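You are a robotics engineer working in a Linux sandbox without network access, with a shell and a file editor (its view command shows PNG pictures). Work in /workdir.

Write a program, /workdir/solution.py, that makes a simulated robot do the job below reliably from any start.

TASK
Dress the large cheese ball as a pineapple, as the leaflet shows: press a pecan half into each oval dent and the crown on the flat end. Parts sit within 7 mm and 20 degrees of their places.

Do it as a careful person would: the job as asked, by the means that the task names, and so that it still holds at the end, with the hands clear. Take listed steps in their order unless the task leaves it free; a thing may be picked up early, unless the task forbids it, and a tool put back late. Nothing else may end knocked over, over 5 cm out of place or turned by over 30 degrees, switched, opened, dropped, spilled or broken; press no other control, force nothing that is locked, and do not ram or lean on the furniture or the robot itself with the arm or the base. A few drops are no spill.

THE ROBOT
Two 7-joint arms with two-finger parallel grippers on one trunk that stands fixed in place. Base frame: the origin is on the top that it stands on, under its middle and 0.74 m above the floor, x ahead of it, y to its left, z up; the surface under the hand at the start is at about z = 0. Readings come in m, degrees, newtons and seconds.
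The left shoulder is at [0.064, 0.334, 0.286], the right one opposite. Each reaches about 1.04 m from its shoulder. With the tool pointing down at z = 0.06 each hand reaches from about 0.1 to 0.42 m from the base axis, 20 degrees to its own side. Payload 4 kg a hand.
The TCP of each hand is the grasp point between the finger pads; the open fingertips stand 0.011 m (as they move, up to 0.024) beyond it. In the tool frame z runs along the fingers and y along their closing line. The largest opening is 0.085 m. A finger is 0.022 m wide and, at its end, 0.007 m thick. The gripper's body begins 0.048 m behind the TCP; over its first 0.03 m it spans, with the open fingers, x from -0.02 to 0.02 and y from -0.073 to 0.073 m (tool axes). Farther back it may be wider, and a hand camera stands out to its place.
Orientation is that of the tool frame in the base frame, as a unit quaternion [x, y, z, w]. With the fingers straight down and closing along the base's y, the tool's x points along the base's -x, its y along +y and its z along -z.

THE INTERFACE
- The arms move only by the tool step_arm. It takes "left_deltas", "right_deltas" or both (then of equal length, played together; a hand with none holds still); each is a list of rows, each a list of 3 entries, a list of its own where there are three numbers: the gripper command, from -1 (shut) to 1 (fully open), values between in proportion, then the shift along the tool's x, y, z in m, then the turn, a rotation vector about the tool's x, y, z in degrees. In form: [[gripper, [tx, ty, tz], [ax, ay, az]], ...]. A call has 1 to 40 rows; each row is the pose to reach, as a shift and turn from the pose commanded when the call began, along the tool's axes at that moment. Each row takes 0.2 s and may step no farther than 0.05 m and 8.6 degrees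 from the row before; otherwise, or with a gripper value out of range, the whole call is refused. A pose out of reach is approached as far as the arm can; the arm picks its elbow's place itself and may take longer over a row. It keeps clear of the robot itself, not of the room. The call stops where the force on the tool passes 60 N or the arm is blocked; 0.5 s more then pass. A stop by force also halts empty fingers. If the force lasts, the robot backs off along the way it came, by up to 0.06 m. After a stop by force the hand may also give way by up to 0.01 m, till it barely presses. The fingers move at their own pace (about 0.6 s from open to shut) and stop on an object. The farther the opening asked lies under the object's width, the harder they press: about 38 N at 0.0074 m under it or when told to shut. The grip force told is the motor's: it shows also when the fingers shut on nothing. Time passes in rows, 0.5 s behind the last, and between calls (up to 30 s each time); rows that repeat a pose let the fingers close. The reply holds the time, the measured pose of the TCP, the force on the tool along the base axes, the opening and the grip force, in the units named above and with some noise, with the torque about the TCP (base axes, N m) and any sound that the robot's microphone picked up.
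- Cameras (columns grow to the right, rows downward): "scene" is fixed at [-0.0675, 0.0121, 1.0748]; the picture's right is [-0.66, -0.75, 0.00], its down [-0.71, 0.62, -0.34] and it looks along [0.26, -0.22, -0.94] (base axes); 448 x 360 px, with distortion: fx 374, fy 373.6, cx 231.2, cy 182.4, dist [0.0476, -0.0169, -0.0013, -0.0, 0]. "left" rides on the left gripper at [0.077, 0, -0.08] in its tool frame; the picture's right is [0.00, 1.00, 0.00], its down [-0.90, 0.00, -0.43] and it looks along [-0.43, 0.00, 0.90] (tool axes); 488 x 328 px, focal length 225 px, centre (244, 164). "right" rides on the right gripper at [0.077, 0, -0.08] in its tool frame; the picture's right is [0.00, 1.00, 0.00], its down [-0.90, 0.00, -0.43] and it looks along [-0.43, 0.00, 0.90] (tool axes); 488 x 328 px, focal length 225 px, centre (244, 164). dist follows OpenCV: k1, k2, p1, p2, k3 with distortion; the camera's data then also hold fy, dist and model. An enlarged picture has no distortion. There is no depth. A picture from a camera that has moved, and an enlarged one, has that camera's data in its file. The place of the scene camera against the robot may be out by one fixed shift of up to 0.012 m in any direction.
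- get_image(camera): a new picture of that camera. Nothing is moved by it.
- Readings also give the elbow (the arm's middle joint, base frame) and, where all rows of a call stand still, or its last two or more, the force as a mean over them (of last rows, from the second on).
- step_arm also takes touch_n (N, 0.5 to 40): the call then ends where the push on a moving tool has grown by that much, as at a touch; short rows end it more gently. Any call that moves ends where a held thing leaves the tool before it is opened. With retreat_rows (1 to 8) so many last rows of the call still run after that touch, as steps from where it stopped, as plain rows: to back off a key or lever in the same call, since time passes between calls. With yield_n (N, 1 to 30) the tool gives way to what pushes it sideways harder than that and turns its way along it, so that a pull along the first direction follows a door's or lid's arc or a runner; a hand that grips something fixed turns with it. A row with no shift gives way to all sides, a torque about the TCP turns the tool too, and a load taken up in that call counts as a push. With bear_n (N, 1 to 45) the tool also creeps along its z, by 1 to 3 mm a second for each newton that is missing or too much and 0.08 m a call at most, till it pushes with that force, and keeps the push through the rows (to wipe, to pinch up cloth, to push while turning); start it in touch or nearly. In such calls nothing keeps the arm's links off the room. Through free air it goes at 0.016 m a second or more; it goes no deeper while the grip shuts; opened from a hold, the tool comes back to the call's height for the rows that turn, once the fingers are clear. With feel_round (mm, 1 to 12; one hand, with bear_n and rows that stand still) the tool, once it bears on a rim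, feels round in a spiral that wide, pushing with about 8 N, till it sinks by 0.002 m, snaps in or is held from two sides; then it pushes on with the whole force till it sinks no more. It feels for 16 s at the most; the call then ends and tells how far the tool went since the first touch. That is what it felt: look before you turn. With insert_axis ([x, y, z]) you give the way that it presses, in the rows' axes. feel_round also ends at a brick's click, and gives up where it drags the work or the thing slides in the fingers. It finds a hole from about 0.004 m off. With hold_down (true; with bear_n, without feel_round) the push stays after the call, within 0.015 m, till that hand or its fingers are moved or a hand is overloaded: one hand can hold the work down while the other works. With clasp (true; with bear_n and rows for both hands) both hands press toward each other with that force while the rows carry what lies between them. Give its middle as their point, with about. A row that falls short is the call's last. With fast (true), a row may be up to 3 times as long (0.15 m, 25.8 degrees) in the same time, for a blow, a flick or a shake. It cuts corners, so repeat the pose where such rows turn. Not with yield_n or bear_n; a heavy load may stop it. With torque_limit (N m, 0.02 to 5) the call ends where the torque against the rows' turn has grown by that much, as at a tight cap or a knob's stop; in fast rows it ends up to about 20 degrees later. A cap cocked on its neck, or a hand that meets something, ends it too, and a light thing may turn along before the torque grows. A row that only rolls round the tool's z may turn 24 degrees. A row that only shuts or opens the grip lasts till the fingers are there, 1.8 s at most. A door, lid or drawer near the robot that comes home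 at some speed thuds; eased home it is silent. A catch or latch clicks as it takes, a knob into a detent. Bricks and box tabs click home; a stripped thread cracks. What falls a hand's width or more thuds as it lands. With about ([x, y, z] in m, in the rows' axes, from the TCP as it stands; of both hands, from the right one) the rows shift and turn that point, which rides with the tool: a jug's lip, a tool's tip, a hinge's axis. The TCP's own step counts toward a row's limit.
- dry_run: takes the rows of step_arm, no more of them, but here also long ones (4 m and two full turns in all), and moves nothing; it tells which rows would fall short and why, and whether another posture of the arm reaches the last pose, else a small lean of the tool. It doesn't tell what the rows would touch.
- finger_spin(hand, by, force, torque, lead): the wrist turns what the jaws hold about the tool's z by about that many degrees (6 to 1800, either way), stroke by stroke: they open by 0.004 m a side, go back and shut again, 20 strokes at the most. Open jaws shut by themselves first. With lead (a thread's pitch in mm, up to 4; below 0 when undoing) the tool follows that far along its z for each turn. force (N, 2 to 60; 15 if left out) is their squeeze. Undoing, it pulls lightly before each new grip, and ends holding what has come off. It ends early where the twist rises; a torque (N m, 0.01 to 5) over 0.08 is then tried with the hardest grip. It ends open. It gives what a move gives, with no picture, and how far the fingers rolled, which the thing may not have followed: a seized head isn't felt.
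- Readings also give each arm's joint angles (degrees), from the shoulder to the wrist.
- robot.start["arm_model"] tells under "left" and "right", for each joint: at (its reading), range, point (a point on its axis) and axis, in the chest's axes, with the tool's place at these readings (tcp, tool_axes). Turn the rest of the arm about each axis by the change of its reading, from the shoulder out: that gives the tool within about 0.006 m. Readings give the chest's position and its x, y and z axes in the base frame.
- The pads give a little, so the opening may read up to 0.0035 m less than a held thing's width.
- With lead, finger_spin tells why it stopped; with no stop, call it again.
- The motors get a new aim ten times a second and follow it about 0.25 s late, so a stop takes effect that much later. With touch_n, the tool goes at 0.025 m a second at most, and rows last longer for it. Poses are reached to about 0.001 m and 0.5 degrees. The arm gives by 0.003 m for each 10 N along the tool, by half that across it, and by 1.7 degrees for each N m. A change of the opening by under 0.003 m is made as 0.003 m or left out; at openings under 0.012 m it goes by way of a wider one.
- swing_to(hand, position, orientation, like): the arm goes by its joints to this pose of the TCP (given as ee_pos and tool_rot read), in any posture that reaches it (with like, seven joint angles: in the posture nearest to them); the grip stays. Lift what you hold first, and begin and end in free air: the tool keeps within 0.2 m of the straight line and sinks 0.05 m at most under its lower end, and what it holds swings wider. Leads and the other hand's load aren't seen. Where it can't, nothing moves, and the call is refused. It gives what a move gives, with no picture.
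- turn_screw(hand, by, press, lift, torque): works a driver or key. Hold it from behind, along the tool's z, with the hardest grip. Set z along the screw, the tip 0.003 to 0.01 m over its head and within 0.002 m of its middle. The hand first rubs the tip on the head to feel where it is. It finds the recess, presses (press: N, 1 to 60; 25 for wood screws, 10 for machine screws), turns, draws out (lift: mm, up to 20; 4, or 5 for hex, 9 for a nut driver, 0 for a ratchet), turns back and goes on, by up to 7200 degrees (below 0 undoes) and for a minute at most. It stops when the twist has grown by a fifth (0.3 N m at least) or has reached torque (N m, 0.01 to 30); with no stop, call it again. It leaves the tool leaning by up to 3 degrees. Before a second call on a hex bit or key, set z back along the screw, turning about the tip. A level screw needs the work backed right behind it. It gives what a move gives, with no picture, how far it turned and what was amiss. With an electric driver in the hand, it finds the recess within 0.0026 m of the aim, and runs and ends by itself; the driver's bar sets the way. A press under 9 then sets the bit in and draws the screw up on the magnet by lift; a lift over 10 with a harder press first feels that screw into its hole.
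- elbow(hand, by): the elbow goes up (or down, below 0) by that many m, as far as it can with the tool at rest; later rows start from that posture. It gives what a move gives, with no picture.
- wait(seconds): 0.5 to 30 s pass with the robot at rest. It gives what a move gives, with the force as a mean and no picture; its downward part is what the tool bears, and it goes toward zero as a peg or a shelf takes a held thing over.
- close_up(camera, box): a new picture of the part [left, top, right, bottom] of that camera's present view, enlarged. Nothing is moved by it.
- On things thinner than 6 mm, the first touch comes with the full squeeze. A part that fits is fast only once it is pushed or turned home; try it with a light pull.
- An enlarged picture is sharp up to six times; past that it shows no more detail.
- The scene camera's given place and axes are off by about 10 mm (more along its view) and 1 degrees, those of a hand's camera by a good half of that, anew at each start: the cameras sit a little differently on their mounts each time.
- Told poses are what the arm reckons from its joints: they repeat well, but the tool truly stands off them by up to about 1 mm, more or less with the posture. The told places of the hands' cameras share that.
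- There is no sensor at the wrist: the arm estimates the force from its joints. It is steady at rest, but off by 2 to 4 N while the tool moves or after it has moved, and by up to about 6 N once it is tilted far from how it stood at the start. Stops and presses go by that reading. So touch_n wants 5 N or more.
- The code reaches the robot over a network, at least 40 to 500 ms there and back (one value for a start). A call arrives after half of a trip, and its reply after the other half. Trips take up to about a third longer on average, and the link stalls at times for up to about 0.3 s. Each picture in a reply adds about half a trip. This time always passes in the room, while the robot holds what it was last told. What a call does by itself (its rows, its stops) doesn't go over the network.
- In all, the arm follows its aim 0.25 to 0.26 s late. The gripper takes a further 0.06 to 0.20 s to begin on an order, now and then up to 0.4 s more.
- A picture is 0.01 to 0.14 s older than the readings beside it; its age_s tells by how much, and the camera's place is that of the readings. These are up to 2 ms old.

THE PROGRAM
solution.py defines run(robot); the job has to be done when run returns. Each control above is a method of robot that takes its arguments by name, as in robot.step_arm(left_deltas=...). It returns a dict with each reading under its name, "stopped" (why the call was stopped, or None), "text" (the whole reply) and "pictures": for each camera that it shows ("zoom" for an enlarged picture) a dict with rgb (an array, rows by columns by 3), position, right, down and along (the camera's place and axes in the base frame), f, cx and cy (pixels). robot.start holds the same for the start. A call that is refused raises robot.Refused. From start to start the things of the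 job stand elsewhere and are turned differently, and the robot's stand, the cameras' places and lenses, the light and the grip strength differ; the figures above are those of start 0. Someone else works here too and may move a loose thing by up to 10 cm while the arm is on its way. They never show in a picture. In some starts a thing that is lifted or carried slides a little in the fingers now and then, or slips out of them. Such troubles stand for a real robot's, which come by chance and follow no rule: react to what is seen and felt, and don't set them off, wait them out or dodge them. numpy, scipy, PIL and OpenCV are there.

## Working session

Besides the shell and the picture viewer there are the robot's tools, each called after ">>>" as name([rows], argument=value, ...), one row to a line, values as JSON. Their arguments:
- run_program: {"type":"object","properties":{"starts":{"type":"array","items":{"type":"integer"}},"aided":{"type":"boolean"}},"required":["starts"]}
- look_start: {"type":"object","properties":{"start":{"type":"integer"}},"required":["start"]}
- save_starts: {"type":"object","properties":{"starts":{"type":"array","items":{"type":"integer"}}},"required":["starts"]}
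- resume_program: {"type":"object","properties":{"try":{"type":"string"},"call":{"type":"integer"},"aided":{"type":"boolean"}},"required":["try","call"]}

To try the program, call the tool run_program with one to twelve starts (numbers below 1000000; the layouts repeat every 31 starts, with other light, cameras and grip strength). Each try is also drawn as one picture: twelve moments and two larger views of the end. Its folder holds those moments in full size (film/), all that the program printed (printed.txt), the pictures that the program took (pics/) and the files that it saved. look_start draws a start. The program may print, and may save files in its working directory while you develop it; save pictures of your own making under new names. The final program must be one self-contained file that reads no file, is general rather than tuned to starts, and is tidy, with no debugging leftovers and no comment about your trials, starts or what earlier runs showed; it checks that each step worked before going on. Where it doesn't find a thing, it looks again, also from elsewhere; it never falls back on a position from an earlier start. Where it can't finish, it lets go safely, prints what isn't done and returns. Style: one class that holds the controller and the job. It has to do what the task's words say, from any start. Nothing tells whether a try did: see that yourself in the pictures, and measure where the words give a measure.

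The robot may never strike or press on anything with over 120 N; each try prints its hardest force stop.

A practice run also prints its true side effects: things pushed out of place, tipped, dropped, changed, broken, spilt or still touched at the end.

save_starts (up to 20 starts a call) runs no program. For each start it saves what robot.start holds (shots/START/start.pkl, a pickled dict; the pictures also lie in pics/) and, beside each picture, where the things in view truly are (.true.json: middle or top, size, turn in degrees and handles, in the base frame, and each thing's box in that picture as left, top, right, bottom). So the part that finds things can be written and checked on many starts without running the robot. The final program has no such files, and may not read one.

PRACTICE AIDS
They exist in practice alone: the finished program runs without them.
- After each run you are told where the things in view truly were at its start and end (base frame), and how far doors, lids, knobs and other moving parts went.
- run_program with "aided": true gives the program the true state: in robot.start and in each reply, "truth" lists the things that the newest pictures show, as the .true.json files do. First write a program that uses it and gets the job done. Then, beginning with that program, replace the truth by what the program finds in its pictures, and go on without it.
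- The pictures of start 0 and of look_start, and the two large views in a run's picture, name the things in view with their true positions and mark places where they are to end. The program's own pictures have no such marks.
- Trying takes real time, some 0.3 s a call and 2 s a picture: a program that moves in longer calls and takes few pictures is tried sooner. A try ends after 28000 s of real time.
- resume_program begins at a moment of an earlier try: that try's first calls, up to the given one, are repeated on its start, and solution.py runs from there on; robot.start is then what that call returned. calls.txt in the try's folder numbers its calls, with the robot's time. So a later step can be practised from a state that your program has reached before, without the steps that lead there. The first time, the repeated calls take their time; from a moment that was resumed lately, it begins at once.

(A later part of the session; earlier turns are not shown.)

>>> run_program(starts=[16,18,24,29,23,10,15,17,20,22,27,28], aided=true)

```text
start 16: the program ran to its end; ended at 1165 s after 684 calls; force stops 0; side effects: none; picture: runs/066_start16/film.png
truly, at the start (base frame, m): large cheese ball middle [0.375, -0.21, 0.029], turned -90.0 degrees; pecan half middle [0.512, 0.086, 0.005], turned -22.0 degrees; pecan half middle [0.156, -0.423, 0.005], turned -108.0 degrees; pecan half middle [0.3, 0.093, 0.013], turned -64.0 degrees; pecan half middle [0.113, -0.267, 0.005], turned -162.0 degrees; pecan half middle [0.455, 0.085, 0.005], turned 83.0 degrees; pecan half middle [0.22, -0.045, 0.005], turned -49.0 degrees; pecan half middle [0.347, -0.677, 0.005], turned -174.0 degrees; pecan half middle [0.424, 0.015, 0.005], turned -92.0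 degrees; pecan half middle [0.18, -0.284, 0.005], turned 115.0 degrees; pecan half middle [0.203, -0.15, 0.005], turned -176.0 degrees; pecan half middle [0.329, -0.522, 0.013], turned -153.0 degrees; pecan half middle [0.36, 0.22, 0.01], turned 96.0 degrees; pecan half middle [0.508, -0.52, 0.005], turned -150.0 degrees; pineapple crown middle [0.633, -0.491, 0.05], turned 163.0 degrees; pecan board middle [0.375, -0.523, 0.004], turned -87.0 degrees
truly, at the end (base frame, m): large cheese ball middle [0.375, -0.209, 0.029], turned -90.0 degrees; pecan half middle [0.512, 0.086, 0.005], turned -22.0 degrees; pecan half middle [0.156, -0.423, 0.005], turned -108.0 degrees; pecan half middle [0.3, 0.093, 0.013], turned -64.0 degrees; pecan half middle [0.113, -0.267, 0.005], turned -162.0 degrees; pecan half middle [0.455, 0.085, 0.005], turned 83.0 degrees; pecan half middle [0.289, -0.184, 0.015], turned -93.0 degrees; pecan half middle [0.424, 0.015, 0.005], turned -92.0 degrees; pecan half middle [0.18, -0.284, 0.005], turned 115.0 degrees; pecan half middle [0.322, -0.139, 0.042], turned 84.0 degrees; pecan half middle [0.329, -0.522, 0.013], turned -153.0 degrees; pecan half middle [0.36, 0.22, 0.01], turned 96.0 degrees; pecan half middle [0.508, -0.52, 0.005], turned -150.0 degrees; pineapple crown middle [0.375, -0.311, 0.051], turned 165.0 degrees; leaflet middle [0.646, -0.21, 0.133], turned -90.0 degrees; pecan board middle [0.304, 0.123, 0.004], turned -96.0 degrees

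start 18: the program ran to its end; ended at 1210 s after 663 calls; force stops 0; side effects: none; picture: runs/066_start18/film.png
truly, at the start (base frame, m): large cheese ball middle [0.375, -0.21, 0.029], turned -90.0 degrees; pecan half middle [0.329, 0.196, 0.013], turned 97.0 degrees; pecan half middle [0.46, -0.441, 0.005], turned -62.0 degrees; pecan half middle [0.216, -0.097, 0.005], turned -120.0 degrees; pecan half middle [0.249, -0.624, 0.012], turned -1.0 degrees; pecan half middle [0.264, 0.223, 0.013], turned -59.0 degrees; pecan half middle [0.155, -0.452, 0.005], turned 161.0 degrees; pecan half middle [0.608, 0.107, 0.005], turned -6.0 degrees; pecan half middle [0.519, -0.634, 0.005], turned 85.0 degrees; pecan half middle [0.491, 0.005, 0.005], turned 127.0 degrees; pecan half middle [0.507, -0.361, 0.005], turned 84.0 degrees; pecan half middle [0.47, 0.102, 0.005], turned -10.0 degrees; pecan half middle [0.402, -0.552, 0.013], turned -170.0 degrees; pecan half middle [0.313, 0.254, 0.01], turned -118.0 degrees; pecan half middle [0.182, -0.39, 0.005], turned -37.0 degrees; pineapple crown middle [0.529, -0.545, 0.05], turned -150.0 degrees
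truly, at the end (base frame, m): large cheese ball middle [0.375, -0.21, 0.029], turned -90.0 degrees; pecan half middle [0.329, 0.196, 0.013], turned 97.0 degrees; pecan half middle [0.427, -0.14, 0.042], turned -84.0 degrees; pecan half middle [0.323, -0.183, 0.046], turned -89.0 degrees; pecan half middle [0.249, -0.624, 0.012], turned -1.0 degrees; pecan half middle [0.264, 0.223, 0.013], turned -59.0 degrees; pecan half middle [0.155, -0.452, 0.005], turned 161.0 degrees; pecan half middle [0.608, 0.107, 0.005], turned -6.0 degrees; pecan half middle [0.427, -0.184, 0.045], turned 89.0 degrees; pecan half middle [0.322, -0.141, 0.042], turned -96.0 degrees; pecan half middle [0.47, 0.102, 0.005], turned -10.0 degrees; pecan half middle [0.402, -0.552, 0.013], turned -170.0 degrees; pecan half middle [0.313, 0.254, 0.01], turned -118.0 degrees; pecan half middle [0.182, -0.39, 0.005], turned -37.0 degrees; pineapple crown middle [0.375, -0.312, 0.051], turned 135.0 degrees; leaflet middle [0.645, -0.229, 0.133], turned -90.0 degrees

start 24: the program ran to its end; ended at 1373 s after 720 calls; force stops 0; side effects: none; picture: runs/066_start24/film.png
truly, at the start (base frame, m): large cheese ball middle [0.379, -0.218, 0.029], turned -94.0 degrees; pecan half middle [0.413, 0.017, 0.005], turned 102.0 degrees; pecan half middle [0.33, -0.468, 0.013], turned 175.0 degrees; pecan half middle [0.617, 0.066, 0.005], turned -72.0 degrees; pecan half middle [0.521, -0.466, 0.005], turned 143.0 degrees; pecan half middle [0.308, 0.289, 0.005], turned 146.0 degrees; pecan half middle [0.294, -0.519, 0.013], turned -6.0 degrees; pecan half middle [0.375, 0.116, 0.009], turned -118.0 degrees; pecan half middle [0.467, -0.48, 0.005], turned -112.0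 degrees; pecan half middle [0.454, 0.096, 0.005], turned 163.0 degrees; pecan half middle [0.217, -0.538, 0.005], turned -24.0 degrees; pecan half middle [0.305, 0.087, 0.013], turned -180.0 degrees; pecan half middle [0.178, -0.364, 0.005], turned 102.0 degrees; pecan half middle [0.331, 0.203, 0.009], turned 94.0 degrees; pecan half middle [0.175, -0.228, 0.005], turned 70.0 degrees; pineapple crown middle [0.498, -0.545, 0.05], turned -4.0 degrees
truly, at the end (base frame, m): large cheese ball middle [0.379, -0.218, 0.029], turned -94.0 degrees; pecan half middle [0.617, 0.066, 0.005], turned -72.0 degrees; pecan half middle [0.521, -0.466, 0.005], turned 143.0 degrees; pecan half middle [0.308, 0.289, 0.005], turned 146.0 degrees; pecan half middle [0.332, -0.146, 0.042], turned 80.0 degrees; pecan half middle [0.374, 0.117, 0.009], turned -115.0 degrees; pecan half middle [0.467, -0.48, 0.005], turned -112.0 degrees; pecan half middle [0.454, 0.096, 0.005], turned 163.0 degrees; pecan half middle [0.217, -0.538, 0.005], turned -24.0 degrees; pecan half middle [0.331, 0.203, 0.009], turned 94.0 degrees; pecan half middle [0.175, -0.228, 0.005], turned 70.0 degrees; pineapple crown middle [0.511, -0.33, 0.024], turned -18.0 degrees; leaflet middle [0.623, -0.202, 0.133], turned -86.0 degrees; pecan board middle [0.336, -0.541, 0.004], turned -92.0 degrees; pecan board middle [0.28, 0.108, 0.004], turned -108.0 degrees

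start 29: the program ran to its end; ended at 1267 s after 814 calls; force stops 0; side effects: none; picture: runs/066_start29/film.png
truly, at the start (base frame, m): large cheese ball middle [0.267, -0.224, 0.029], turned -92.0 degrees; pecan half middle [0.089, -0.079, 0.005], turned -22.0 degrees; pecan half middle [0.276, -0.696, 0.005], turned -147.0 degrees; pecan half middle [0.347, 0.252, 0.005], turned 53.0 degrees; pecan half middle [0.302, 0.07, 0.013], turned 175.0 degrees; pecan half middle [0.346, -0.601, 0.009], turned -83.0 degrees; pecan half middle [0.369, 0.147, 0.009], turned 23.0 degrees; pecan half middle [0.401, 0.051, 0.005], turned -59.0 degrees; pecan half middle [0.049, -0.594, 0.005], turned 1.0 degrees; pecan half middle [0.406, -0.213, 0.005], turned 9.0 degrees; pecan half middle [0.407, -0.083, 0.005], turned 72.0 degrees; pecan half middle [0.102, -0.597, 0.005], turned 147.0 degrees; pineapple crown middle [0.398, -0.488, 0.05], turned -146.0 degrees; leaflet middle [0.541, -0.187, 0.133], turned -91.0 degrees; pecan board middle [0.257, -0.532, 0.004], turned -87.0 degrees; pecan board middle [0.275, 0.078, 0.004], turned -92.0 degrees
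truly, at the end (base frame, m): large cheese ball middle [0.268, -0.224, 0.029], turned -92.0 degrees; pecan half middle [0.198, -0.193, 0.033], turned -89.0 degrees; pecan half middle [0.347, 0.252, 0.005], turned 53.0 degrees; pecan half middle [0.193, -0.204, 0.017], turned -96.0 degrees; pecan half middle [0.346, -0.601, 0.009], turned -83.0 degrees; pecan half middle [0.369, 0.147, 0.009], turned 23.0 degrees; pecan half middle [0.401, 0.051, 0.005], turned -59.0 degrees; pecan half middle [0.049, -0.594, 0.005], turned 1.0 degrees; pecan half middle [0.322, -0.199, 0.045], turned 87.0 degrees; pecan half middle [0.323, -0.157, 0.042], turned 94.0 degrees; pecan half middle [0.181, -0.187, 0.015], turned 77.0 degrees; pecan half middle [0.102, -0.597, 0.005], turned 147.0 degrees; pineapple crown middle [0.264, -0.325, 0.051], turned 25.0 degrees; leaflet middle [0.541, -0.187, 0.133], turned -91.0 degrees; pecan board middle [0.257, -0.532, 0.004], turned -87.0 degrees; pecan board middle [0.275, 0.078, 0.004], turned -92.0 degrees

start 23: the program ran to its end; ended at 1226 s after 679 calls; force stops 0; side effects: none; picture: runs/066_start23/film.png
truly, at the start (base frame, m): large cheese ball middle [0.329, -0.171, 0.029], turned -85.0 degrees; pecan half middle [0.331, 0.054, 0.005], turned 180.0 degrees; pecan half middle [0.152, -0.277, 0.005], turned 16.0 degrees; pecan half middle [0.238, 0.362, 0.005], turned -150.0 degrees; pecan half middle [0.318, 0.134, 0.009], turned 155.0 degrees; pecan half middle [0.476, -0.42, 0.005], turned 117.0 degrees; pecan half middle [0.152, 0.093, 0.013], turned 72.0 degrees; pecan half middle [0.603, -0.445, 0.005], turned 73.0 degrees; pecan half middle [0.43, 0.083, 0.005], turned 41.0 degrees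; pecan half middle [0.175, -0.193, 0.005], turned 111.0 degrees; pecan half middle [0.122, -0.141, 0.005], turned 90.0 degrees; pecan half middle [0.153, -0.072, 0.005], turned -128.0 degrees; pecan half middle [0.516, 0.134, 0.005], turned -99.0 degrees; pecan half middle [0.33, -0.593, 0.013], turned 119.0 degrees; pineapple crown middle [0.46, -0.526, 0.05], turned 87.0 degrees; pecan board middle [0.313, -0.509, 0.004], turned -91.0 degrees
truly, at the end (base frame, m): large cheese ball middle [0.329, -0.17, 0.029], turned -85.0 degrees; pecan half middle [0.243, -0.105, 0.015], turned 84.0 degrees; pecan half middle [0.152, -0.277, 0.005], turned 16.0 degrees; pecan half middle [0.238, 0.362, 0.005], turned -150.0 degrees; pecan half middle [0.318, 0.134, 0.009], turned 155.0 degrees; pecan half middle [0.152, 0.093, 0.013], turned 72.0 degrees; pecan half middle [0.43, 0.083, 0.005], turned 41.0 degrees; pecan half middle [0.38, -0.139, 0.045], turned 93.0 degrees; pecan half middle [0.274, -0.148, 0.045], turned 96.0 degrees; pecan half middle [0.376, -0.098, 0.042], turned -79.0 degrees; pecan half middle [0.516, 0.134, 0.005], turned -99.0 degrees; pecan half middle [0.33, -0.593, 0.013], turned 119.0 degrees; pineapple crown middle [0.337, -0.272, 0.05], turned 131.0 degrees; leaflet middle [0.578, -0.159, 0.133], turned -92.0 degrees; pecan board middle [0.313, -0.509, 0.004], turned -91.0 degrees; pecan board middle [0.231, 0.165, 0.004], turned -104.0 degrees

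start 10: the program ran to its end; ended at 1314 s after 753 calls; force stops 0; side effects: none; picture: runs/066_start10/film.png
truly, at the start (base frame, m): large cheese ball middle [0.361, -0.084, 0.029], turned -46.0 degrees; pecan half middle [0.708, -0.132, 0.005], turned 125.0 degrees; pecan half middle [0.284, -0.23, 0.005], turned -95.0 degrees; pecan half middle [0.321, -0.49, 0.005], turned 110.0 degrees; pecan half middle [0.277, 0.179, 0.005], turned -38.0 degrees; pecan half middle [0.37, -0.469, 0.005], turned 127.0 degrees; pecan half middle [0.13, -0.156, 0.005], turned 63.0 degrees; pecan half middle [0.612, -0.461, 0.009], turned 50.0 degrees; pecan half middle [0.082, -0.04, 0.005], turned 146.0 degrees; pecan half middle [0.731, -0.286, 0.005], turned -161.0 degrees; pecan half middle [0.05, 0.181, 0.013], turned 160.0 degrees; pecan half middle [0.594, -0.308, 0.013], turned -15.0 degrees; pecan half middle [0.15, 0.032, 0.013], turned -5.0 degrees; pecan half middle [0.236, -0.37, 0.005], turned -71.0 degrees; pineapple crown middle [0.617, -0.234, 0.05], turned -167.0 degrees; leaflet middle [0.524, 0.064, 0.133], turned -46.0 degrees
truly, at the end (base frame, m): large cheese ball middle [0.36, -0.085, 0.029], turned -47.0 degrees; pecan half middle [0.708, -0.132, 0.005], turned 125.0 degrees; pecan half middle [0.406, -0.007, 0.015], turned 115.0 degrees; pecan half middle [0.321, -0.49, 0.005], turned 110.0 degrees; pecan half middle [0.277, 0.179, 0.005], turned -38.0 degrees; pecan half middle [0.368, 0.024, 0.015], turned -33.0 degrees; pecan half middle [0.612, -0.461, 0.009], turned 50.0 degrees; pecan half middle [0.082, -0.04, 0.005], turned 146.0 degrees; pecan half middle [0.731, -0.286, 0.005], turned -161.0 degrees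; pecan half middle [0.05, 0.181, 0.013], turned 160.0 degrees; pecan half middle [0.594, -0.308, 0.013], turned -15.0 degrees; pecan half middle [0.15, 0.032, 0.013], turned -5.0 degrees; pecan half middle [0.236, -0.37, 0.005], turned -71.0 degrees; pineapple crown middle [0.43, -0.158, 0.051], turned -178.0 degrees; leaflet middle [0.524, 0.064, 0.133], turned -46.0 degrees; pecan board middle [0.092, 0.106, 0.004], turned -45.0 degrees

start 15: the program ran to its end; ended at 1267 s after 823 calls; force stops 0; side effects: none; picture: runs/066_start15/film.png
truly, at the start (base frame, m): large cheese ball middle [0.313, -0.174, 0.029], turned -89.0 degrees; pecan half middle [0.287, 0.242, 0.011], turned 69.0 degrees; pecan half middle [0.165, -0.31, 0.005], turned 81.0 degrees; pecan half middle [0.183, -0.043, 0.005], turned -86.0 degrees; pecan half middle [0.436, -0.428, 0.005], turned -36.0 degrees; pecan half middle [0.429, 0.096, 0.005], turned 106.0 degrees; pecan half middle [0.388, -0.557, 0.01], turned 98.0 degrees; pecan half middle [0.339, 0.132, 0.013], turned 13.0 degrees; pecan half middle [0.217, -0.45, 0.011], turned 26.0 degrees; pecan half middle [0.219, 0.093, 0.013], turned -4.0 degrees; pecan half middle [0.157, -0.437, 0.005], turned 38.0 degrees; pecan half middle [0.126, 0.171, 0.005], turned -30.0 degrees; pecan half middle [0.556, -0.385, 0.005], turned 18.0 degrees; pecan half middle [0.435, 0.05, 0.005], turned 4.0 degrees; pecan half middle [0.271, -0.568, 0.013], turned -173.0 degrees; pineapple crown middle [0.472, -0.522, 0.05], turned -104.0 degrees
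truly, at the end (base frame, m): large cheese ball middle [0.312, -0.174, 0.029], turned -90.0 degrees; pecan half middle [0.287, 0.242, 0.011], turned 69.0 degrees; pecan half middle [0.165, -0.31, 0.005], turned 81.0 degrees; pecan half middle [0.364, -0.147, 0.045], turned -91.0 degrees; pecan half middle [0.259, -0.105, 0.042], turned -96.0 degrees; pecan half middle [0.388, -0.557, 0.01], turned 98.0 degrees; pecan half middle [0.339, 0.132, 0.013], turned 13.0 degrees; pecan half middle [0.217, -0.45, 0.011], turned 26.0 degrees; pecan half middle [0.259, -0.148, 0.045], turned -88.0 degrees; pecan half middle [0.157, -0.437, 0.005], turned 38.0 degrees; pecan half middle [0.126, 0.171, 0.005], turned -30.0 degrees; pecan half middle [0.556, -0.385, 0.005], turned 18.0 degrees; pecan half middle [0.364, -0.104, 0.042], turned 96.0 degrees; pecan half middle [0.271, -0.568, 0.013], turned -173.0 degrees; pineapple crown middle [0.312, -0.276, 0.05], turned -93.0 degrees; leaflet middle [0.578, -0.1, 0.133], turned -93.0 degrees

start 17: the program ran to its end; ended at 1194 s after 752 calls; force stops 0; side effects: none; picture: runs/066_start17/film.png
truly, at the start (base frame, m): large cheese ball middle [0.325, -0.16, 0.029], turned -90.0 degrees; pecan half middle [0.173, -0.231, 0.005], turned 87.0 degrees; pecan half middle [0.396, -0.505, 0.005], turned -88.0 degrees; pecan half middle [0.2, 0.058, 0.005], turned 6.0 degrees; pecan half middle [0.071, -0.256, 0.005], turned 95.0 degrees; pecan half middle [0.136, -0.068, 0.005], turned -170.0 degrees; pecan half middle [0.381, -0.625, 0.005], turned 89.0 degrees; pecan half middle [0.201, 0.109, 0.013], turned -53.0 degrees; pecan half middle [0.362, -0.37, 0.005], turned -179.0 degrees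; pecan half middle [0.512, 0.087, 0.005], turned -30.0 degrees; pecan half middle [0.481, -0.463, 0.005], turned -29.0 degrees; pecan half middle [0.417, 0.067, 0.005], turned -157.0 degrees; pecan half middle [0.179, -0.172, 0.005], turned -148.0 degrees; pecan half middle [0.302, 0.25, 0.013], turned 2.0 degrees; pecan half middle [0.24, -0.569, 0.013], turned -7.0 degrees; pineapple crown middle [0.388, -0.436, 0.05], turned 125.0 degrees
truly, at the end (base frame, m): large cheese ball middle [0.326, -0.16, 0.029], turned -89.0 degrees; pecan half middle [0.273, -0.091, 0.042], turned -95.0 degrees; pecan half middle [0.378, -0.09, 0.042], turned -83.0 degrees; pecan half middle [0.071, -0.256, 0.005], turned 95.0 degrees; pecan half middle [0.136, -0.068, 0.005], turned -170.0 degrees; pecan half middle [0.381, -0.625, 0.005], turned 89.0 degrees; pecan half middle [0.201, 0.109, 0.013], turned -53.0 degrees; pecan half middle [0.512, 0.087, 0.005], turned -30.0 degrees; pecan half middle [0.379, -0.132, 0.045], turned 89.0 degrees; pecan half middle [0.274, -0.135, 0.045], turned 92.0 degrees; pecan half middle [0.302, 0.25, 0.013], turned 2.0 degrees; pecan half middle [0.24, -0.569, 0.013], turned -7.0 degrees; pineapple crown middle [0.326, -0.262, 0.051], turned -122.0 degrees; leaflet middle [0.595, -0.218, 0.133], turned -89.0 degrees; pecan board middle [0.258, 0.193, 0.004], turned -95.0 degrees; pecan board middle [0.241, -0.513, 0.004], turned -91.0 degrees

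start 20: the program ran to its end; ended at 1394 s after 733 calls; force stops 0; side effects: none; picture: runs/066_start20/film.png
truly, at the start (base frame, m): large cheese ball middle [0.334, -0.158, 0.029], turned -89.0 degrees; pecan half middle [0.34, 0.079, 0.005], turned -59.0 degrees; pecan half middle [0.089, -0.593, 0.005], turned 26.0 degrees; pecan half middle [0.258, 0.309, 0.005], turned -21.0 degrees; pecan half middle [0.339, -0.63, 0.005], turned 154.0 degrees; pecan half middle [0.245, 0.157, 0.013], turned 44.0 degrees; pecan half middle [0.204, -0.345, 0.009], turned 111.0 degrees; pecan half middle [0.49, 0.224, 0.005], turned 3.0 degrees; pecan half middle [0.484, -0.489, 0.005], turned -154.0 degrees; pecan half middle [0.193, -0.1, 0.005], turned -45.0 degrees; pecan half middle [0.148, -0.267, 0.005], turned 3.0 degrees; pecan half middle [0.198, 0.221, 0.013], turned 117.0 degrees; pecan half middle [0.143, -0.194, 0.005], turned 168.0 degrees; pecan half middle [0.408, 0.148, 0.005], turned -53.0 degrees; pecan half middle [0.308, -0.493, 0.013], turned -37.0 degrees; pineapple crown middle [0.422, -0.402, 0.05], turned 76.0 degrees
truly, at the end (base frame, m): large cheese ball middle [0.334, -0.159, 0.029], turned -89.0 degrees; pecan half middle [0.34, 0.079, 0.005], turned -59.0 degrees; pecan half middle [0.089, -0.593, 0.005], turned 26.0 degrees; pecan half middle [0.258, 0.309, 0.005], turned -21.0 degrees; pecan half middle [0.339, -0.63, 0.005], turned 154.0 degrees; pecan half middle [0.245, 0.157, 0.013], turned 44.0 degrees; pecan half middle [0.204, -0.345, 0.009], turned 111.0 degrees; pecan half middle [0.49, 0.224, 0.005], turned 3.0 degrees; pecan half middle [0.386, -0.131, 0.045], turned -91.0 degrees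; pecan half middle [0.148, -0.267, 0.005], turned 3.0 degrees; pecan half middle [0.198, 0.221, 0.013], turned 117.0 degrees; pecan half middle [0.386, -0.088, 0.042], turned -83.0 degrees; pecan half middle [0.408, 0.148, 0.005], turned -53.0 degrees; pecan half middle [0.308, -0.493, 0.013], turned -37.0 degrees; pineapple crown middle [0.336, -0.26, 0.052], turned 10.0 degrees; pecan board middle [0.267, -0.455, 0.004], turned -93.0 degrees

start 22: the program ran to its end; ended at 1360 s after 678 calls; force stops 0; side effects: none; picture: runs/066_start22/film.png
truly, at the start (base frame, m): large cheese ball middle [0.387, -0.225, 0.029], turned -88.0 degrees; pecan half middle [0.242, -0.197, 0.005], turned 121.0 degrees; pecan half middle [0.292, -0.585, 0.013], turned -11.0 degrees; pecan half middle [0.417, 0.175, 0.005], turned 58.0 degrees; pecan half middle [0.424, -0.675, 0.005], turned -7.0 degrees; pecan half middle [0.242, -0.105, 0.005], turned 162.0 degrees; pecan half middle [0.188, -0.615, 0.005], turned 30.0 degrees; pecan half middle [0.305, 0.085, 0.013], turned 170.0 degrees; pecan half middle [0.351, -0.533, 0.013], turned -99.0 degrees; pecan half middle [0.421, 0.266, 0.005], turned -82.0 degrees; pecan half middle [0.31, -0.441, 0.013], turned -56.0 degrees; pecan half middle [0.132, -0.123, 0.005], turned 18.0 degrees; pecan half middle [0.286, -0.7, 0.005], turned -102.0 degrees; pecan half middle [0.406, 0.03, 0.005], turned 169.0 degrees; pecan half middle [0.239, -0.258, 0.005], turned 4.0 degrees; pineapple crown middle [0.469, -0.548, 0.05], turned 76.0 degrees
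truly, at the end (base frame, m): large cheese ball middle [0.387, -0.225, 0.029], turned -88.0 degrees; pecan half middle [0.242, -0.197, 0.005], turned 121.0 degrees; pecan half middle [0.292, -0.585, 0.013], turned -11.0 degrees; pecan half middle [0.417, 0.175, 0.005], turned 58.0 degrees; pecan half middle [0.424, -0.675, 0.005], turned -7.0 degrees; pecan half middle [0.448, -0.194, 0.039], turned 90.0 degrees; pecan half middle [0.188, -0.615, 0.005], turned 30.0 degrees; pecan half middle [0.305, 0.085, 0.013], turned 170.0 degrees; pecan half middle [0.351, -0.533, 0.013], turned -99.0 degrees; pecan half middle [0.421, 0.266, 0.005], turned -82.0 degrees; pecan half middle [0.44, -0.201, 0.05], turned -82.0 degrees; pecan half middle [0.132, -0.123, 0.005], turned 18.0 degrees; pecan half middle [0.286, -0.7, 0.005], turned -102.0 degrees; pecan half middle [0.406, 0.03, 0.005], turned 169.0 degrees; pecan half middle [0.239, -0.258, 0.005], turned 4.0 degrees; pineapple crown middle [0.389, -0.327, 0.051], turned -16.0 degrees

start 27: the program ran to its end; ended at 1185 s after 760 calls; force stops 0; side effects: none; picture: runs/066_start27/film.png
truly, at the start (base frame, m): large cheese ball middle [0.389, -0.227, 0.029], turned -97.0 degrees; pecan half middle [0.195, -0.113, 0.005], turned -106.0 degrees; pecan half middle [0.183, -0.186, 0.005], turned 153.0 degrees; pecan half middle [0.303, -0.013, 0.005], turned -179.0 degrees; pecan half middle [0.36, 0.094, 0.013], turned 14.0 degrees; pecan half middle [0.238, 0.027, 0.005], turned 92.0 degrees; pecan half middle [0.544, 0.094, 0.005], turned -60.0 degrees; pecan half middle [0.256, -0.577, 0.011], turned -141.0 degrees; pecan half middle [0.178, 0.095, 0.005], turned -23.0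 degrees; pecan half middle [0.583, -0.501, 0.005], turned -132.0 degrees; pecan half middle [0.447, 0.237, 0.005], turned 134.0 degrees; pecan half middle [0.226, -0.18, 0.005], turned 83.0 degrees; pineapple crown middle [0.496, -0.509, 0.05], turned 88.0 degrees; pecan board middle [0.34, 0.11, 0.004], turned -90.0 degrees; leaflet middle [0.628, -0.204, 0.133], turned -91.0 degrees; pecan board middle [0.34, -0.53, 0.004], turned -90.0 degrees
truly, at the end (base frame, m): large cheese ball middle [0.39, -0.226, 0.029], turned -97.0 degrees; pecan half middle [0.346, -0.151, 0.042], turned -103.0 degrees; pecan half middle [0.247, -0.157, 0.005], turned 144.0 degrees; pecan half middle [0.148, -0.089, 0.005], turned 135.0 degrees; pecan half middle [0.086, -0.462, 0.005], turned -46.0 degrees; pecan half middle [0.36, 0.094, 0.013], turned 14.0 degrees; pecan half middle [0.261, -0.713, 0.005], turned 169.0 degrees; pecan half middle [0.445, -0.207, 0.045], turned 82.0 degrees; pecan half middle [0.166, -0.501, 0.005], turned -15.0 degrees; pecan half middle [0.544, 0.094, 0.005], turned -60.0 degrees; pecan half middle [0.178, 0.095, 0.005], turned -23.0 degrees; pecan half middle [0.477, -0.143, 0.015], turned 92.0 degrees; pecan half middle [0.447, 0.237, 0.005], turned 134.0 degrees; pecan half middle [0.306, -0.192, 0.015], turned 81.0 degrees; pineapple crown middle [0.377, -0.327, 0.051], turned 148.0 degrees; leaflet middle [0.628, -0.204, 0.133], turned -91.0 degrees

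start 28: the program ran to its end; ended at 1243 s after 641 calls; force stops 0; side effects: none; picture: runs/066_start28/film.png
truly, at the start (base frame, m): large cheese ball middle [0.302, -0.063, 0.029], turned 94.0 degrees; pecan half middle [0.388, 0.444, 0.005], turned 170.0 degrees; pecan half middle [0.332, -0.522, 0.005], turned -15.0 degrees; pecan half middle [0.182, 0.203, 0.013], turned -87.0 degrees; pecan half middle [0.29, -0.28, 0.009], turned -179.0 degrees; pecan half middle [0.235, 0.326, 0.013], turned 170.0 degrees; pecan half middle [0.344, -0.399, 0.013], turned 76.0 degrees; pecan half middle [0.325, 0.31, 0.013], turned -61.0 degrees; pecan half middle [0.447, -0.099, 0.005], turned 72.0 degrees; pecan half middle [0.45, 0.118, 0.005], turned -115.0 degrees; pecan half middle [0.24, -0.429, 0.013], turned -136.0 degrees; pecan half middle [0.197, 0.154, 0.009], turned 95.0 degrees; pecan half middle [0.118, -0.194, 0.005], turned -78.0 degrees; pecan half middle [0.392, 0.278, 0.005], turned -100.0 degrees; pecan half middle [0.432, -0.285, 0.005], turned -47.0 degrees; pineapple crown middle [0.428, -0.353, 0.05], turned -11.0 degrees
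truly, at the end (base frame, m): large cheese ball middle [0.303, -0.063, 0.029], turned 94.0 degrees; pecan half middle [0.388, 0.444, 0.005], turned 170.0 degrees; pecan half middle [0.332, -0.522, 0.005], turned -15.0 degrees; pecan half middle [0.182, 0.203, 0.013], turned -87.0 degrees; pecan half middle [0.235, 0.326, 0.013], turned 170.0 degrees; pecan half middle [0.344, -0.399, 0.013], turned 76.0 degrees; pecan half middle [0.325, 0.31, 0.013], turned -61.0 degrees; pecan half middle [0.357, -0.087, 0.045], turned 95.0 degrees; pecan half middle [0.36, -0.128, 0.042], turned -92.0 degrees; pecan half middle [0.24, -0.429, 0.013], turned -135.0 degrees; pecan half middle [0.462, 0.317, 0.005], turned -140.0 degrees; pecan half middle [0.151, -0.135, 0.005], turned -72.0 degrees; pecan half middle [0.392, 0.278, 0.005], turned -100.0 degrees; pecan half middle [0.432, -0.285, 0.005], turned -47.0 degrees; pineapple crown middle [0.293, 0.04, 0.049], turned -168.0 degrees; pecan board middle [0.29, -0.38, 0.004], turned -90.0 degrees
```

```bash
cd /workdir; for s in 16 18 24 29 23 10 15 17 20 22 27 28; do echo "== $s"; grep -hE "EPISODE|CROWNED|Traceback" runs/066_start$s/log.txt | cut -c1-110; grep -h "^Setback" runs/066_start$s/log.txt | sort | uniq -c | cut -c1-90; echo drags $(grep -c DRAG runs/066_start$s/log.txt); done
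```

```text
== 16
[564 c334 p115] EPISODE [11 13] {13} 434
[736 c434 p143] CROWNED True 9 171
[956 c561 p176] CROWNED True 9 220
[1163 c681 p209] CROWNED True 9 207
      3 Setback: its shape is not seen clearly.
      1 Setback: the fingers closed on nothing.
drags 0
== 18
[420 c228 p62] EPISODE [11 13] {11, 13} 277
[781 c440 p115] EPISODE [10 12] {10, 11, 12, 13} 288
[970 c540 p142] CROWNED True 9 189
[1207 c660 p175] CROWNED True 9 237
drags 0
== 24
[396 c213 p67] EPISODE [10 12] {10, 12} 232
[692 c380 p114] EPISODE [11 13] {10, 11, 12, 13} 189
[878 c473 p142] CROWNED True 9 186
[1107 c589 p175] CROWNED True 9 228
[1370 c717 p216] CROWNED False 9 263
      1 Setback: it slipped out of the fingers.
      1 Setback: its shape is not seen clearly.
drags 0
== 29
[286 c185 p52] EPISODE [10 12] {10, 12} 148
[805 c526 p158] EPISODE [11 13] {10, 12} 404
[956 c624 p186] CROWNED True 9 152
[1266 c811 p229] CROWNED True 9 310
      3 Setback: its shape is not seen clearly.
      1 Setback: no pecan shows between the fingers.
      2 Setback: the fingers closed on nothing.
drags 0
== 23
[313 c180 p56] EPISODE [10 12] {10, 12} 177
[552 c334 p99] EPISODE [11 13] {10, 11, 12, 13} 154
[745 c433 p127] CROWNED True 9 193
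[989 c557 p160] CROWNED True 9 244
[1223 c676 p192] CROWNED True 9 234
drags 0
== 10
[626 c343 p83] EPISODE [10 12] {10, 12} 423
[781 c442 p111] CROWNED True 9 155
[987 c561 p144] CROWNED True 9 206
[1313 c749 p191] CROWNED True 9 326
      1 Setback: it is not where it was seen.
      1 Setback: the fingers closed on nothing.
      1 Setback: the right hand did not arrive: stopped in row 4 (right hand): the held th
drags 0
== 15
[346 c233 p69] EPISODE [10 12] {10, 12} 223
[679 c459 p127] EPISODE [11 13] {10, 11, 12, 13} 249
[839 c558 p155] CROWNED True 9 160
[1029 c676 p188] CROWNED True 9 191
[1265 c820 p226] CROWNED True 9 236
      1 Setback: it slipped out of the fingers.
drags 0
== 17
[371 c235 p67] EPISODE [11 13] {11, 13} 249
[580 c388 p111] EPISODE [10 12] {10, 11, 12, 13} 132
[748 c486 p139] CROWNED True 9 168
[938 c601 p172] CROWNED True 9 190
[1192 c749 p215] CROWNED True 9 254
      1 Setback: the right hand did not arrive: stopped in row 4 (right hand): the held th
drags 0
== 20
[580 c309 p76] EPISODE [10 12] {10, 12} 447
[840 c451 p117] CROWNED True 9 260
[1074 c572 p150] CROWNED True 9 234
[1392 c730 p183] CROWNED False 9 318
      1 Setback: it is not under the hand.
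      1 Setback: its shape is not seen clearly.
drags 0
== 22
[809 c390 p127] EPISODE [10 12] {10} 655
[1011 c492 p155] CROWNED True 9 202
[1357 c675 p202] CROWNED True 9 346
      2 Setback: no loose pecan is seen.
      1 Setback: the fingers closed on nothing.
      1 Setback: the right hand did not arrive: stopped in row 4 (right hand): the held th
drags 0
== 27
[394 c251 p67] EPISODE [11 13] {11, 13} 256
[978 c636 p146] EPISODE [10 12] {10, 11, 13} 413
[1183 c757 p185] CROWNED True 9 206
      1 Setback: it slipped out of the fingers.
      2 Setback: the fingers closed on nothing.
drags 0
== 28
[480 c259 p71] EPISODE [11 13] {11, 13} 253
[808 c421 p119] EPISODE [10 12] {11, 13} 127
[994 c515 p145] CROWNED True 9 186
[1239 c638 p176] CROWNED True 9 245
      1 Setback: the fingers closed on nothing.
drags 0
```

```bash
cd /workdir; for s in 16 29; do echo "== $s"; awk '/dropped/{f=1} /=== crown/{f=0} f' runs/066_start$s/log.txt | grep -vE "match|park|lifted|  fit |   at |recover|look_further" | cut -c1-170 | tail -52; done
```

```text
== 16
[176 c103 p46] take left cost 0.7 gap 0.0060 w 0.0306 tilt 0 clear 0.038 
[190 c110 p47] put_down
[199 c116 p47] === dent 11
[199 c116 p47] inspect pecan [ 0.22  -0.12   0.006] hints 2
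[205 c121 p50]    -> [ 0.2145 -0.1195  0.0045] yaw 92 tilt 180 flat True mis 0.19 [0, 0] true ([0.214, -0.118, 0.005], -88.0, 180)
[205 c121 p50] take right cost 4.3 gap 0.0060 w 0.0181 tilt 65 clear 0.008 
[228 c131 p51] put_down
[245 c138 p51] === dent 11
[245 c138 p51] inspect pecan [ 0.18  -0.2    0.006] hints 2
[250 c143 p54]    -> [ 0.1785 -0.1815  0.0045] yaw 91 tilt 0 flat True mis 0.17 [1, 1] true ([0.179, -0.182, 0.005], -89.0, 0)
[250 c143 p54] take left cost 0.0 gap 0.0060 w 0.0181 tilt 0 clear 0.041 
[276 c157 p56]    press left True lean 0 F0 2.0 8.6:0.0
[295 c170 p58]    lay_in 11 None [-2.6 -4.3] [ 0.3 -4.2] w 0.0101
Setback: the fingers closed on nothing.
[297 c172 p58] locate_platter
[309 c181 p64] fit [336, 240, 235] 0.26 [  0.375   -0.2099 -90.1349] ([0.375, -0.21, 0.029], -90.0, 0)
[309 c181 p64] === dent 11
[309 c181 p64] inspect pecan [ 0.288 -0.192  0.008] hints 1
Setback: its shape is not seen clearly.
[329 c192 p68] locate_platter
[342 c201 p74] fit [288, 284, 209] 0.22 [  0.375   -0.2094 -90.1316] ([0.375, -0.21, 0.029], -90.0, 0)
[342 c201 p74] === dent 11
[342 c201 p74] inspect pecan [ 0.291 -0.181  0.008] hints 1
Setback: its shape is not seen clearly.
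[364 c213 p79] locate_platter
[377 c222 p85] fit [288, 283, 209] 0.23 [  0.3751  -0.2093 -90.1224] ([0.375, -0.21, 0.029], -90.0, 0)
[377 c222 p85] === dent 11
[377 c222 p85] inspect pecan [ 0.291 -0.181  0.008] hints 1
Setback: its shape is not seen clearly.
[398 c233 p90] locate_platter
[411 c242 p96] fit [288, 283, 209] 0.24 [  0.375   -0.2094 -90.1211] ([0.375, -0.21, 0.029], -90.0, 0)
[411 c242 p96] === dent 11
[411 c242 p96] inspect pecan [ 0.291 -0.182  0.008] hints 1
[432 c253 p101]    -> [ 0.2883 -0.1889  0.0151] yaw -79 tilt 145 flat False mis 0.79 [0, 1, 0] true ([0.289, -0.188, 0.015], 98.0, 143)
[432 c253 p101] take left cost 1.4 gap 0.0060 w 0.0306 tilt 0 clear 0.041 
[448 c261 p102] put_down
[456 c267 p102] === dent 13
[456 c267 p102] inspect pecan [ 0.22  -0.2    0.006] hints 1
[461 c272 p105]    -> [ 0.2134 -0.2006  0.0047] yaw 83 tilt 180 flat True mis 0.22 [0, 0] true ([0.214, -0.2, 0.005], 84.0, 180)
[461 c272 p105] take right cost 4.3 gap 0.0060 w 0.0181 tilt 65 clear 0.008 
[487 c283 p106] put_down
[504 c291 p106] === dent 13
[504 c291 p106] inspect pecan [ 0.18  -0.12   0.006] hints 2
[511 c296 p109]    -> [ 0.1891 -0.1103  0.0046] yaw 42 tilt 0 flat True mis 0.21 [1, 1] true ([0.189, -0.11, 0.005], 42.0, 0)
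[511 c296 p109] take right cost 0.0 gap 0.0060 w 0.0181 tilt 6 clear 0.059 
[542 c316 p111]    press right True lean 6 F0 2.3 2.0:0.4 2.1:0.3 0.7:0.5 0.7:0.4 -0.3:1.9 -0.2:2.6 -0.2:5.9
[545 c319 p113]    lay_in 13 True [-1.8 -2.4] [-1.7 -2.4] w 0.0212
[549 c323 p114]    in 13 True err [-0.4 -3.1  0. ] yaw 0 mis 0.18 gr 1.000 TRUE err [-2. -2.  1.] yaw 0 tilt -1
[560 c330 p114]    press right True lean 6 F0 2.1 5.3:0.4 3.4:0.0 2.0:-0.1 2.0:0.0 1.4:2.8 1.4:4.4
[564 c334 p115]    in 13 True err [-0.3 -3.   0. ] yaw 0 mis 0.18 gr 1.000 TRUE err [-2. -2.  1.] yaw 0 tilt -1
[564 c334 p115] EPISODE [11 13] {13} 434
[564 c337 p118] MON end  | [-24. -86.  15.] yaw -2 tilt 157 | [-69. -53.  42.] yaw -5 tilt 39
== 29
[531 c335 p97]    press left True lean 0 F0 5.9 8.4:-1.1 8.3:1.1
[550 c348 p99]    lay_in 11 None [ 5.1 -1.9] [ 4.2 -3.5] w 0.0096
Setback: the fingers closed on nothing.
[552 c350 p99] locate_platter
[560 c358 p103] fit [261, 275] 0.27 [  0.2681  -0.2221 -92.2434] ([0.268, -0.224, 0.029], -92.0, 0)
[560 c358 p103] === dent 11
[560 c358 p103] inspect pecan [ 0.179 -0.216  0.008] hints 1
[571 c365 p106]    -> [ 0.184  -0.2155  0.0151] yaw -66 tilt 169 flat False mis 0.25 [0, 0] true ([0.184, -0.215, 0.015], -66.0, 159)
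[571 c365 p106] take left cost 1.5 gap 0.0060 w 0.0303 tilt 0 clear 0.038 
[588 c373 p107] put_down
[600 c380 p107] === dent 11
[600 c380 p107] inspect pecan [0.46  0.16  0.006] hints 2
[605 c385 p110]    -> [0.4581 0.1599 0.0044] yaw 91 tilt 180 flat True mis 0.20 [0, 0] true ([0.458, 0.16, 0.005], -89.0, 180)
[605 c385 p110] take left cost 4.3 gap 0.0060 w 0.0181 tilt 65 clear 0.008 
[625 c395 p111] put_down
[640 c402 p111] === dent 11
[640 c402 p111] inspect pecan [0.46  0.24  0.006] hints 2
[647 c407 p114]    -> [0.4606 0.2224 0.0047] yaw 90 tilt 0 flat True mis 0.24 [1, 1] true ([0.461, 0.223, 0.005], 90.0, 0)
[647 c407 p114] take left cost 0.0 gap 0.0060 w 0.0181 tilt 0 clear 0.060 
[667 c419 p116]    press left True lean 0 F0 5.3 8.7:0.0
[685 c432 p118]    lay_in 11 None [ 5.3 -2. ] [ 4.7 -3.5] w 0.0108
Setback: the fingers closed on nothing.
[687 c434 p118] locate_platter
[704 c447 p124] fit [244, 223, 275] 0.29 [  0.2681  -0.2224 -92.1929] ([0.268, -0.224, 0.029], -92.0, 0)
[704 c447 p124] === dent 11
[704 c447 p124] inspect pecan [ 0.051 -0.126  0.008] hints 2
[710 c452 p127]    -> [ 0.0475 -0.1236  0.0047] yaw 163 tilt 0 flat True mis 0.30 [1, 1] true ([0.048, -0.124, 0.005], -16.0, 0)
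[710 c452 p127] take left cost 0.0 gap 0.0060 w 0.0181 tilt 0 clear 0.024 
[729 c464 p129]    press left True lean 0 F0 4.5 7.6:-1.7 7.6:1.7
[736 c470 p131]    lay_in 11 False [ 5.3 -2. ] [ 5.6 -3.7] w 0.0168
[739 c472 p131]    press left True lean 0 F0 3.7 7.6:-2.2 7.6:2.2
[745 c478 p133]    lay_in 11 False [ 5.5 -2. ] [ 5.2 -4.3] w 0.0168
[748 c480 p133]    press left True lean 0 F0 4.0 7.6:-2.3 7.5:2.3
[751 c483 p135]    lay_in 11 None [ 4.9 -2. ] w 0.0212
Setback: no pecan shows between the fingers.
[753 c485 p135] locate_platter
[762 c493 p139] fit [266, 279] 0.25 [  0.268   -0.2222 -92.2114] ([0.268, -0.224, 0.029], -92.0, 0)
[762 c493 p139] === dent 13
[762 c493 p139] inspect pecan [ 0.177 -0.192  0.008] hints 1
Setback: its shape is not seen clearly.
[771 c499 p142] locate_platter
[777 c505 p146] fit [288, 271] 0.28 [  0.2682  -0.2223 -92.2231] ([0.268, -0.224, 0.029], -92.0, 0)
[777 c505 p146] === dent 13
[777 c505 p146] inspect pecan [ 0.178 -0.192  0.008] hints 1
Setback: its shape is not seen clearly.
[784 c511 p149] locate_platter
[795 c520 p155] fit [305, 235, 250] 0.3 [  0.268   -0.2228 -92.2183] ([0.268, -0.224, 0.029], -92.0, 0)
[795 c520 p155] === dent 13
[795 c520 p155] inspect pecan [ 0.184 -0.205  0.008] hints 1
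Setback: its shape is not seen clearly.
[805 c526 p158] EPISODE [11 13] {10, 12} 404
[805 c529 p161] MON end  | [-26. -70.  34.] yaw 1 tilt 31 | [-16. -75.  17.] yaw -3 tilt 90 | [-25.  54.  45.] yaw 0 tilt 35 | [-68.  53.  42.] yaw 6 tilt 39 | [-31. -87.
```

```bash
cd /workdir; for s in 16 29 22; do echo "== $s"; awk '/dropped/{f=1} /=== crown/{f=0} f' runs/066_start$s/log.txt | grep -vE "match|park|lifted|  fit |   at |recover|look_further|=== dent|locate|put_down" | cut -c1-210 | grep -A9 dropped | tail -10; done
```

```text
== 16
[131 c74 p32] MON dropped [11 13]  | [-68. -82.  15.] yaw -4 tilt 151 | [-28. -61.  39.] yaw 4 tilt 35
[147 c85 p38] fit [255, 263, 281] 0.23 [  0.3748  -0.2095 -90.1039] ([0.375, -0.21, 0.029], -90.0, 0)
[147 c85 p38] inspect pecan [ 0.316 -0.183  0.043] hints 2
[162 c94 p42]    -> [ 0.3133 -0.182   0.0393] yaw -86 tilt 36 flat True mis 0.38 [1, 1, 1] true ([0.314, -0.181, 0.039], 94.0, 35)
[162 c94 p42] inspect pecan [ 0.294 -0.14   0.008] hints 2
[176 c103 p46]    -> [ 0.2926 -0.1421  0.0148] yaw 85 tilt 152 flat False mis 0.25 [0, 0, 0] true ([0.293, -0.141, 0.015], -95.0, 151)
[176 c103 p46] take left cost 0.7 gap 0.0060 w 0.0306 tilt 0 clear 0.038 
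[199 c116 p47] inspect pecan [ 0.22  -0.12   0.006] hints 2
[205 c121 p50]    -> [ 0.2145 -0.1195  0.0045] yaw 92 tilt 180 flat True mis 0.19 [0, 0] true ([0.214, -0.118, 0.005], -88.0, 180)
[205 c121 p50] take right cost 4.3 gap 0.0060 w 0.0181 tilt 65 clear 0.008 
== 29
[401 c254 p74] MON dropped [11 13]  | [-71. -81.  15.] yaw -9 tilt 150 | [-25.  54.  45.] yaw 0 tilt 35 | [-68.  53.  42.] yaw 6 tilt 39 | [-30. -60.  39.] yaw 2 tilt 35
[411 c263 p80] fit [243, 274, 178] 0.26 [  0.2681  -0.2223 -92.268 ] ([0.268, -0.224, 0.029], -92.0, 0)
[411 c263 p80] inspect pecan [ 0.221 -0.191  0.052] hints 2
[417 c268 p83]    -> [ 0.2065 -0.1899  0.0387] yaw -90 tilt 36 flat True mis 0.27 [1, 1] true ([0.208, -0.19, 0.039], 90.0, 35)
[417 c268 p83] inspect pecan [ 0.189 -0.148  0.008] hints 2
[431 c277 p87]    -> [ 0.1886 -0.1492  0.015 ] yaw 78 tilt 150 flat False mis 0.29 [0, 0, 0] true ([0.189, -0.149, 0.015], 78.0, 150)
[431 c277 p87] take left cost 0.7 gap 0.0060 w 0.0306 tilt 0 clear 0.038 
[458 c293 p88] inspect pecan [-0.02  -0.2    0.006] hints 2
[464 c298 p91]    -> [-0.0214 -0.1963  0.0044] yaw 1 tilt 180 flat True mis 0.26 [0, 0] true ([-0.021, -0.196, 0.005], 2.0, 180)
[464 c298 p91] take left cost 4.3 gap 0.0060 w 0.0181 tilt 65 clear 0.008 
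== 22
[154 c81 p35] MON dropped [10 12]  | [-30.  62.  39.] yaw 0 tilt 35 | [-68.  61.  35.] yaw 5 tilt 39
[169 c91 p41] fit [270, 210, 283] 0.23 [  0.3871  -0.2238 -88.41  ] ([0.387, -0.225, 0.029], -88.0, 0)
[169 c91 p41] inspect pecan [ 0.444 -0.193  0.045] hints 2
[178 c96 p44]    -> [ 0.4493 -0.1929  0.0378] yaw 91 tilt 36 flat True mis 0.19 [1, 1] true ([0.448, -0.193, 0.039], 91.0, 35)
[178 c96 p44] inspect pecan [ 0.446 -0.155  0.036] hints 2
[187 c102 p47]    -> [ 0.4478 -0.1548  0.0343] yaw -84 tilt 40 flat True mis 0.26 [1, 1] true ([0.446, -0.155, 0.035], -83.0, 39)
[187 c102 p47] take right cost 5.0 gap 0.0030 w 0.0295 tilt 35 clear 0.019 
[224 c117 p48] inspect pecan [ 0.22  -0.08   0.006] hints 2
[230 c122 p51]    -> [ 0.2192 -0.08    0.0044] yaw 45 tilt 0 flat True mis 0.23 [1, 1] true ([0.218, -0.081, 0.005], 46.0, 0)
[230 c122 p51] take right cost 0.0 gap 0.0060 w 0.0181 tilt 0 clear 0.060 
```

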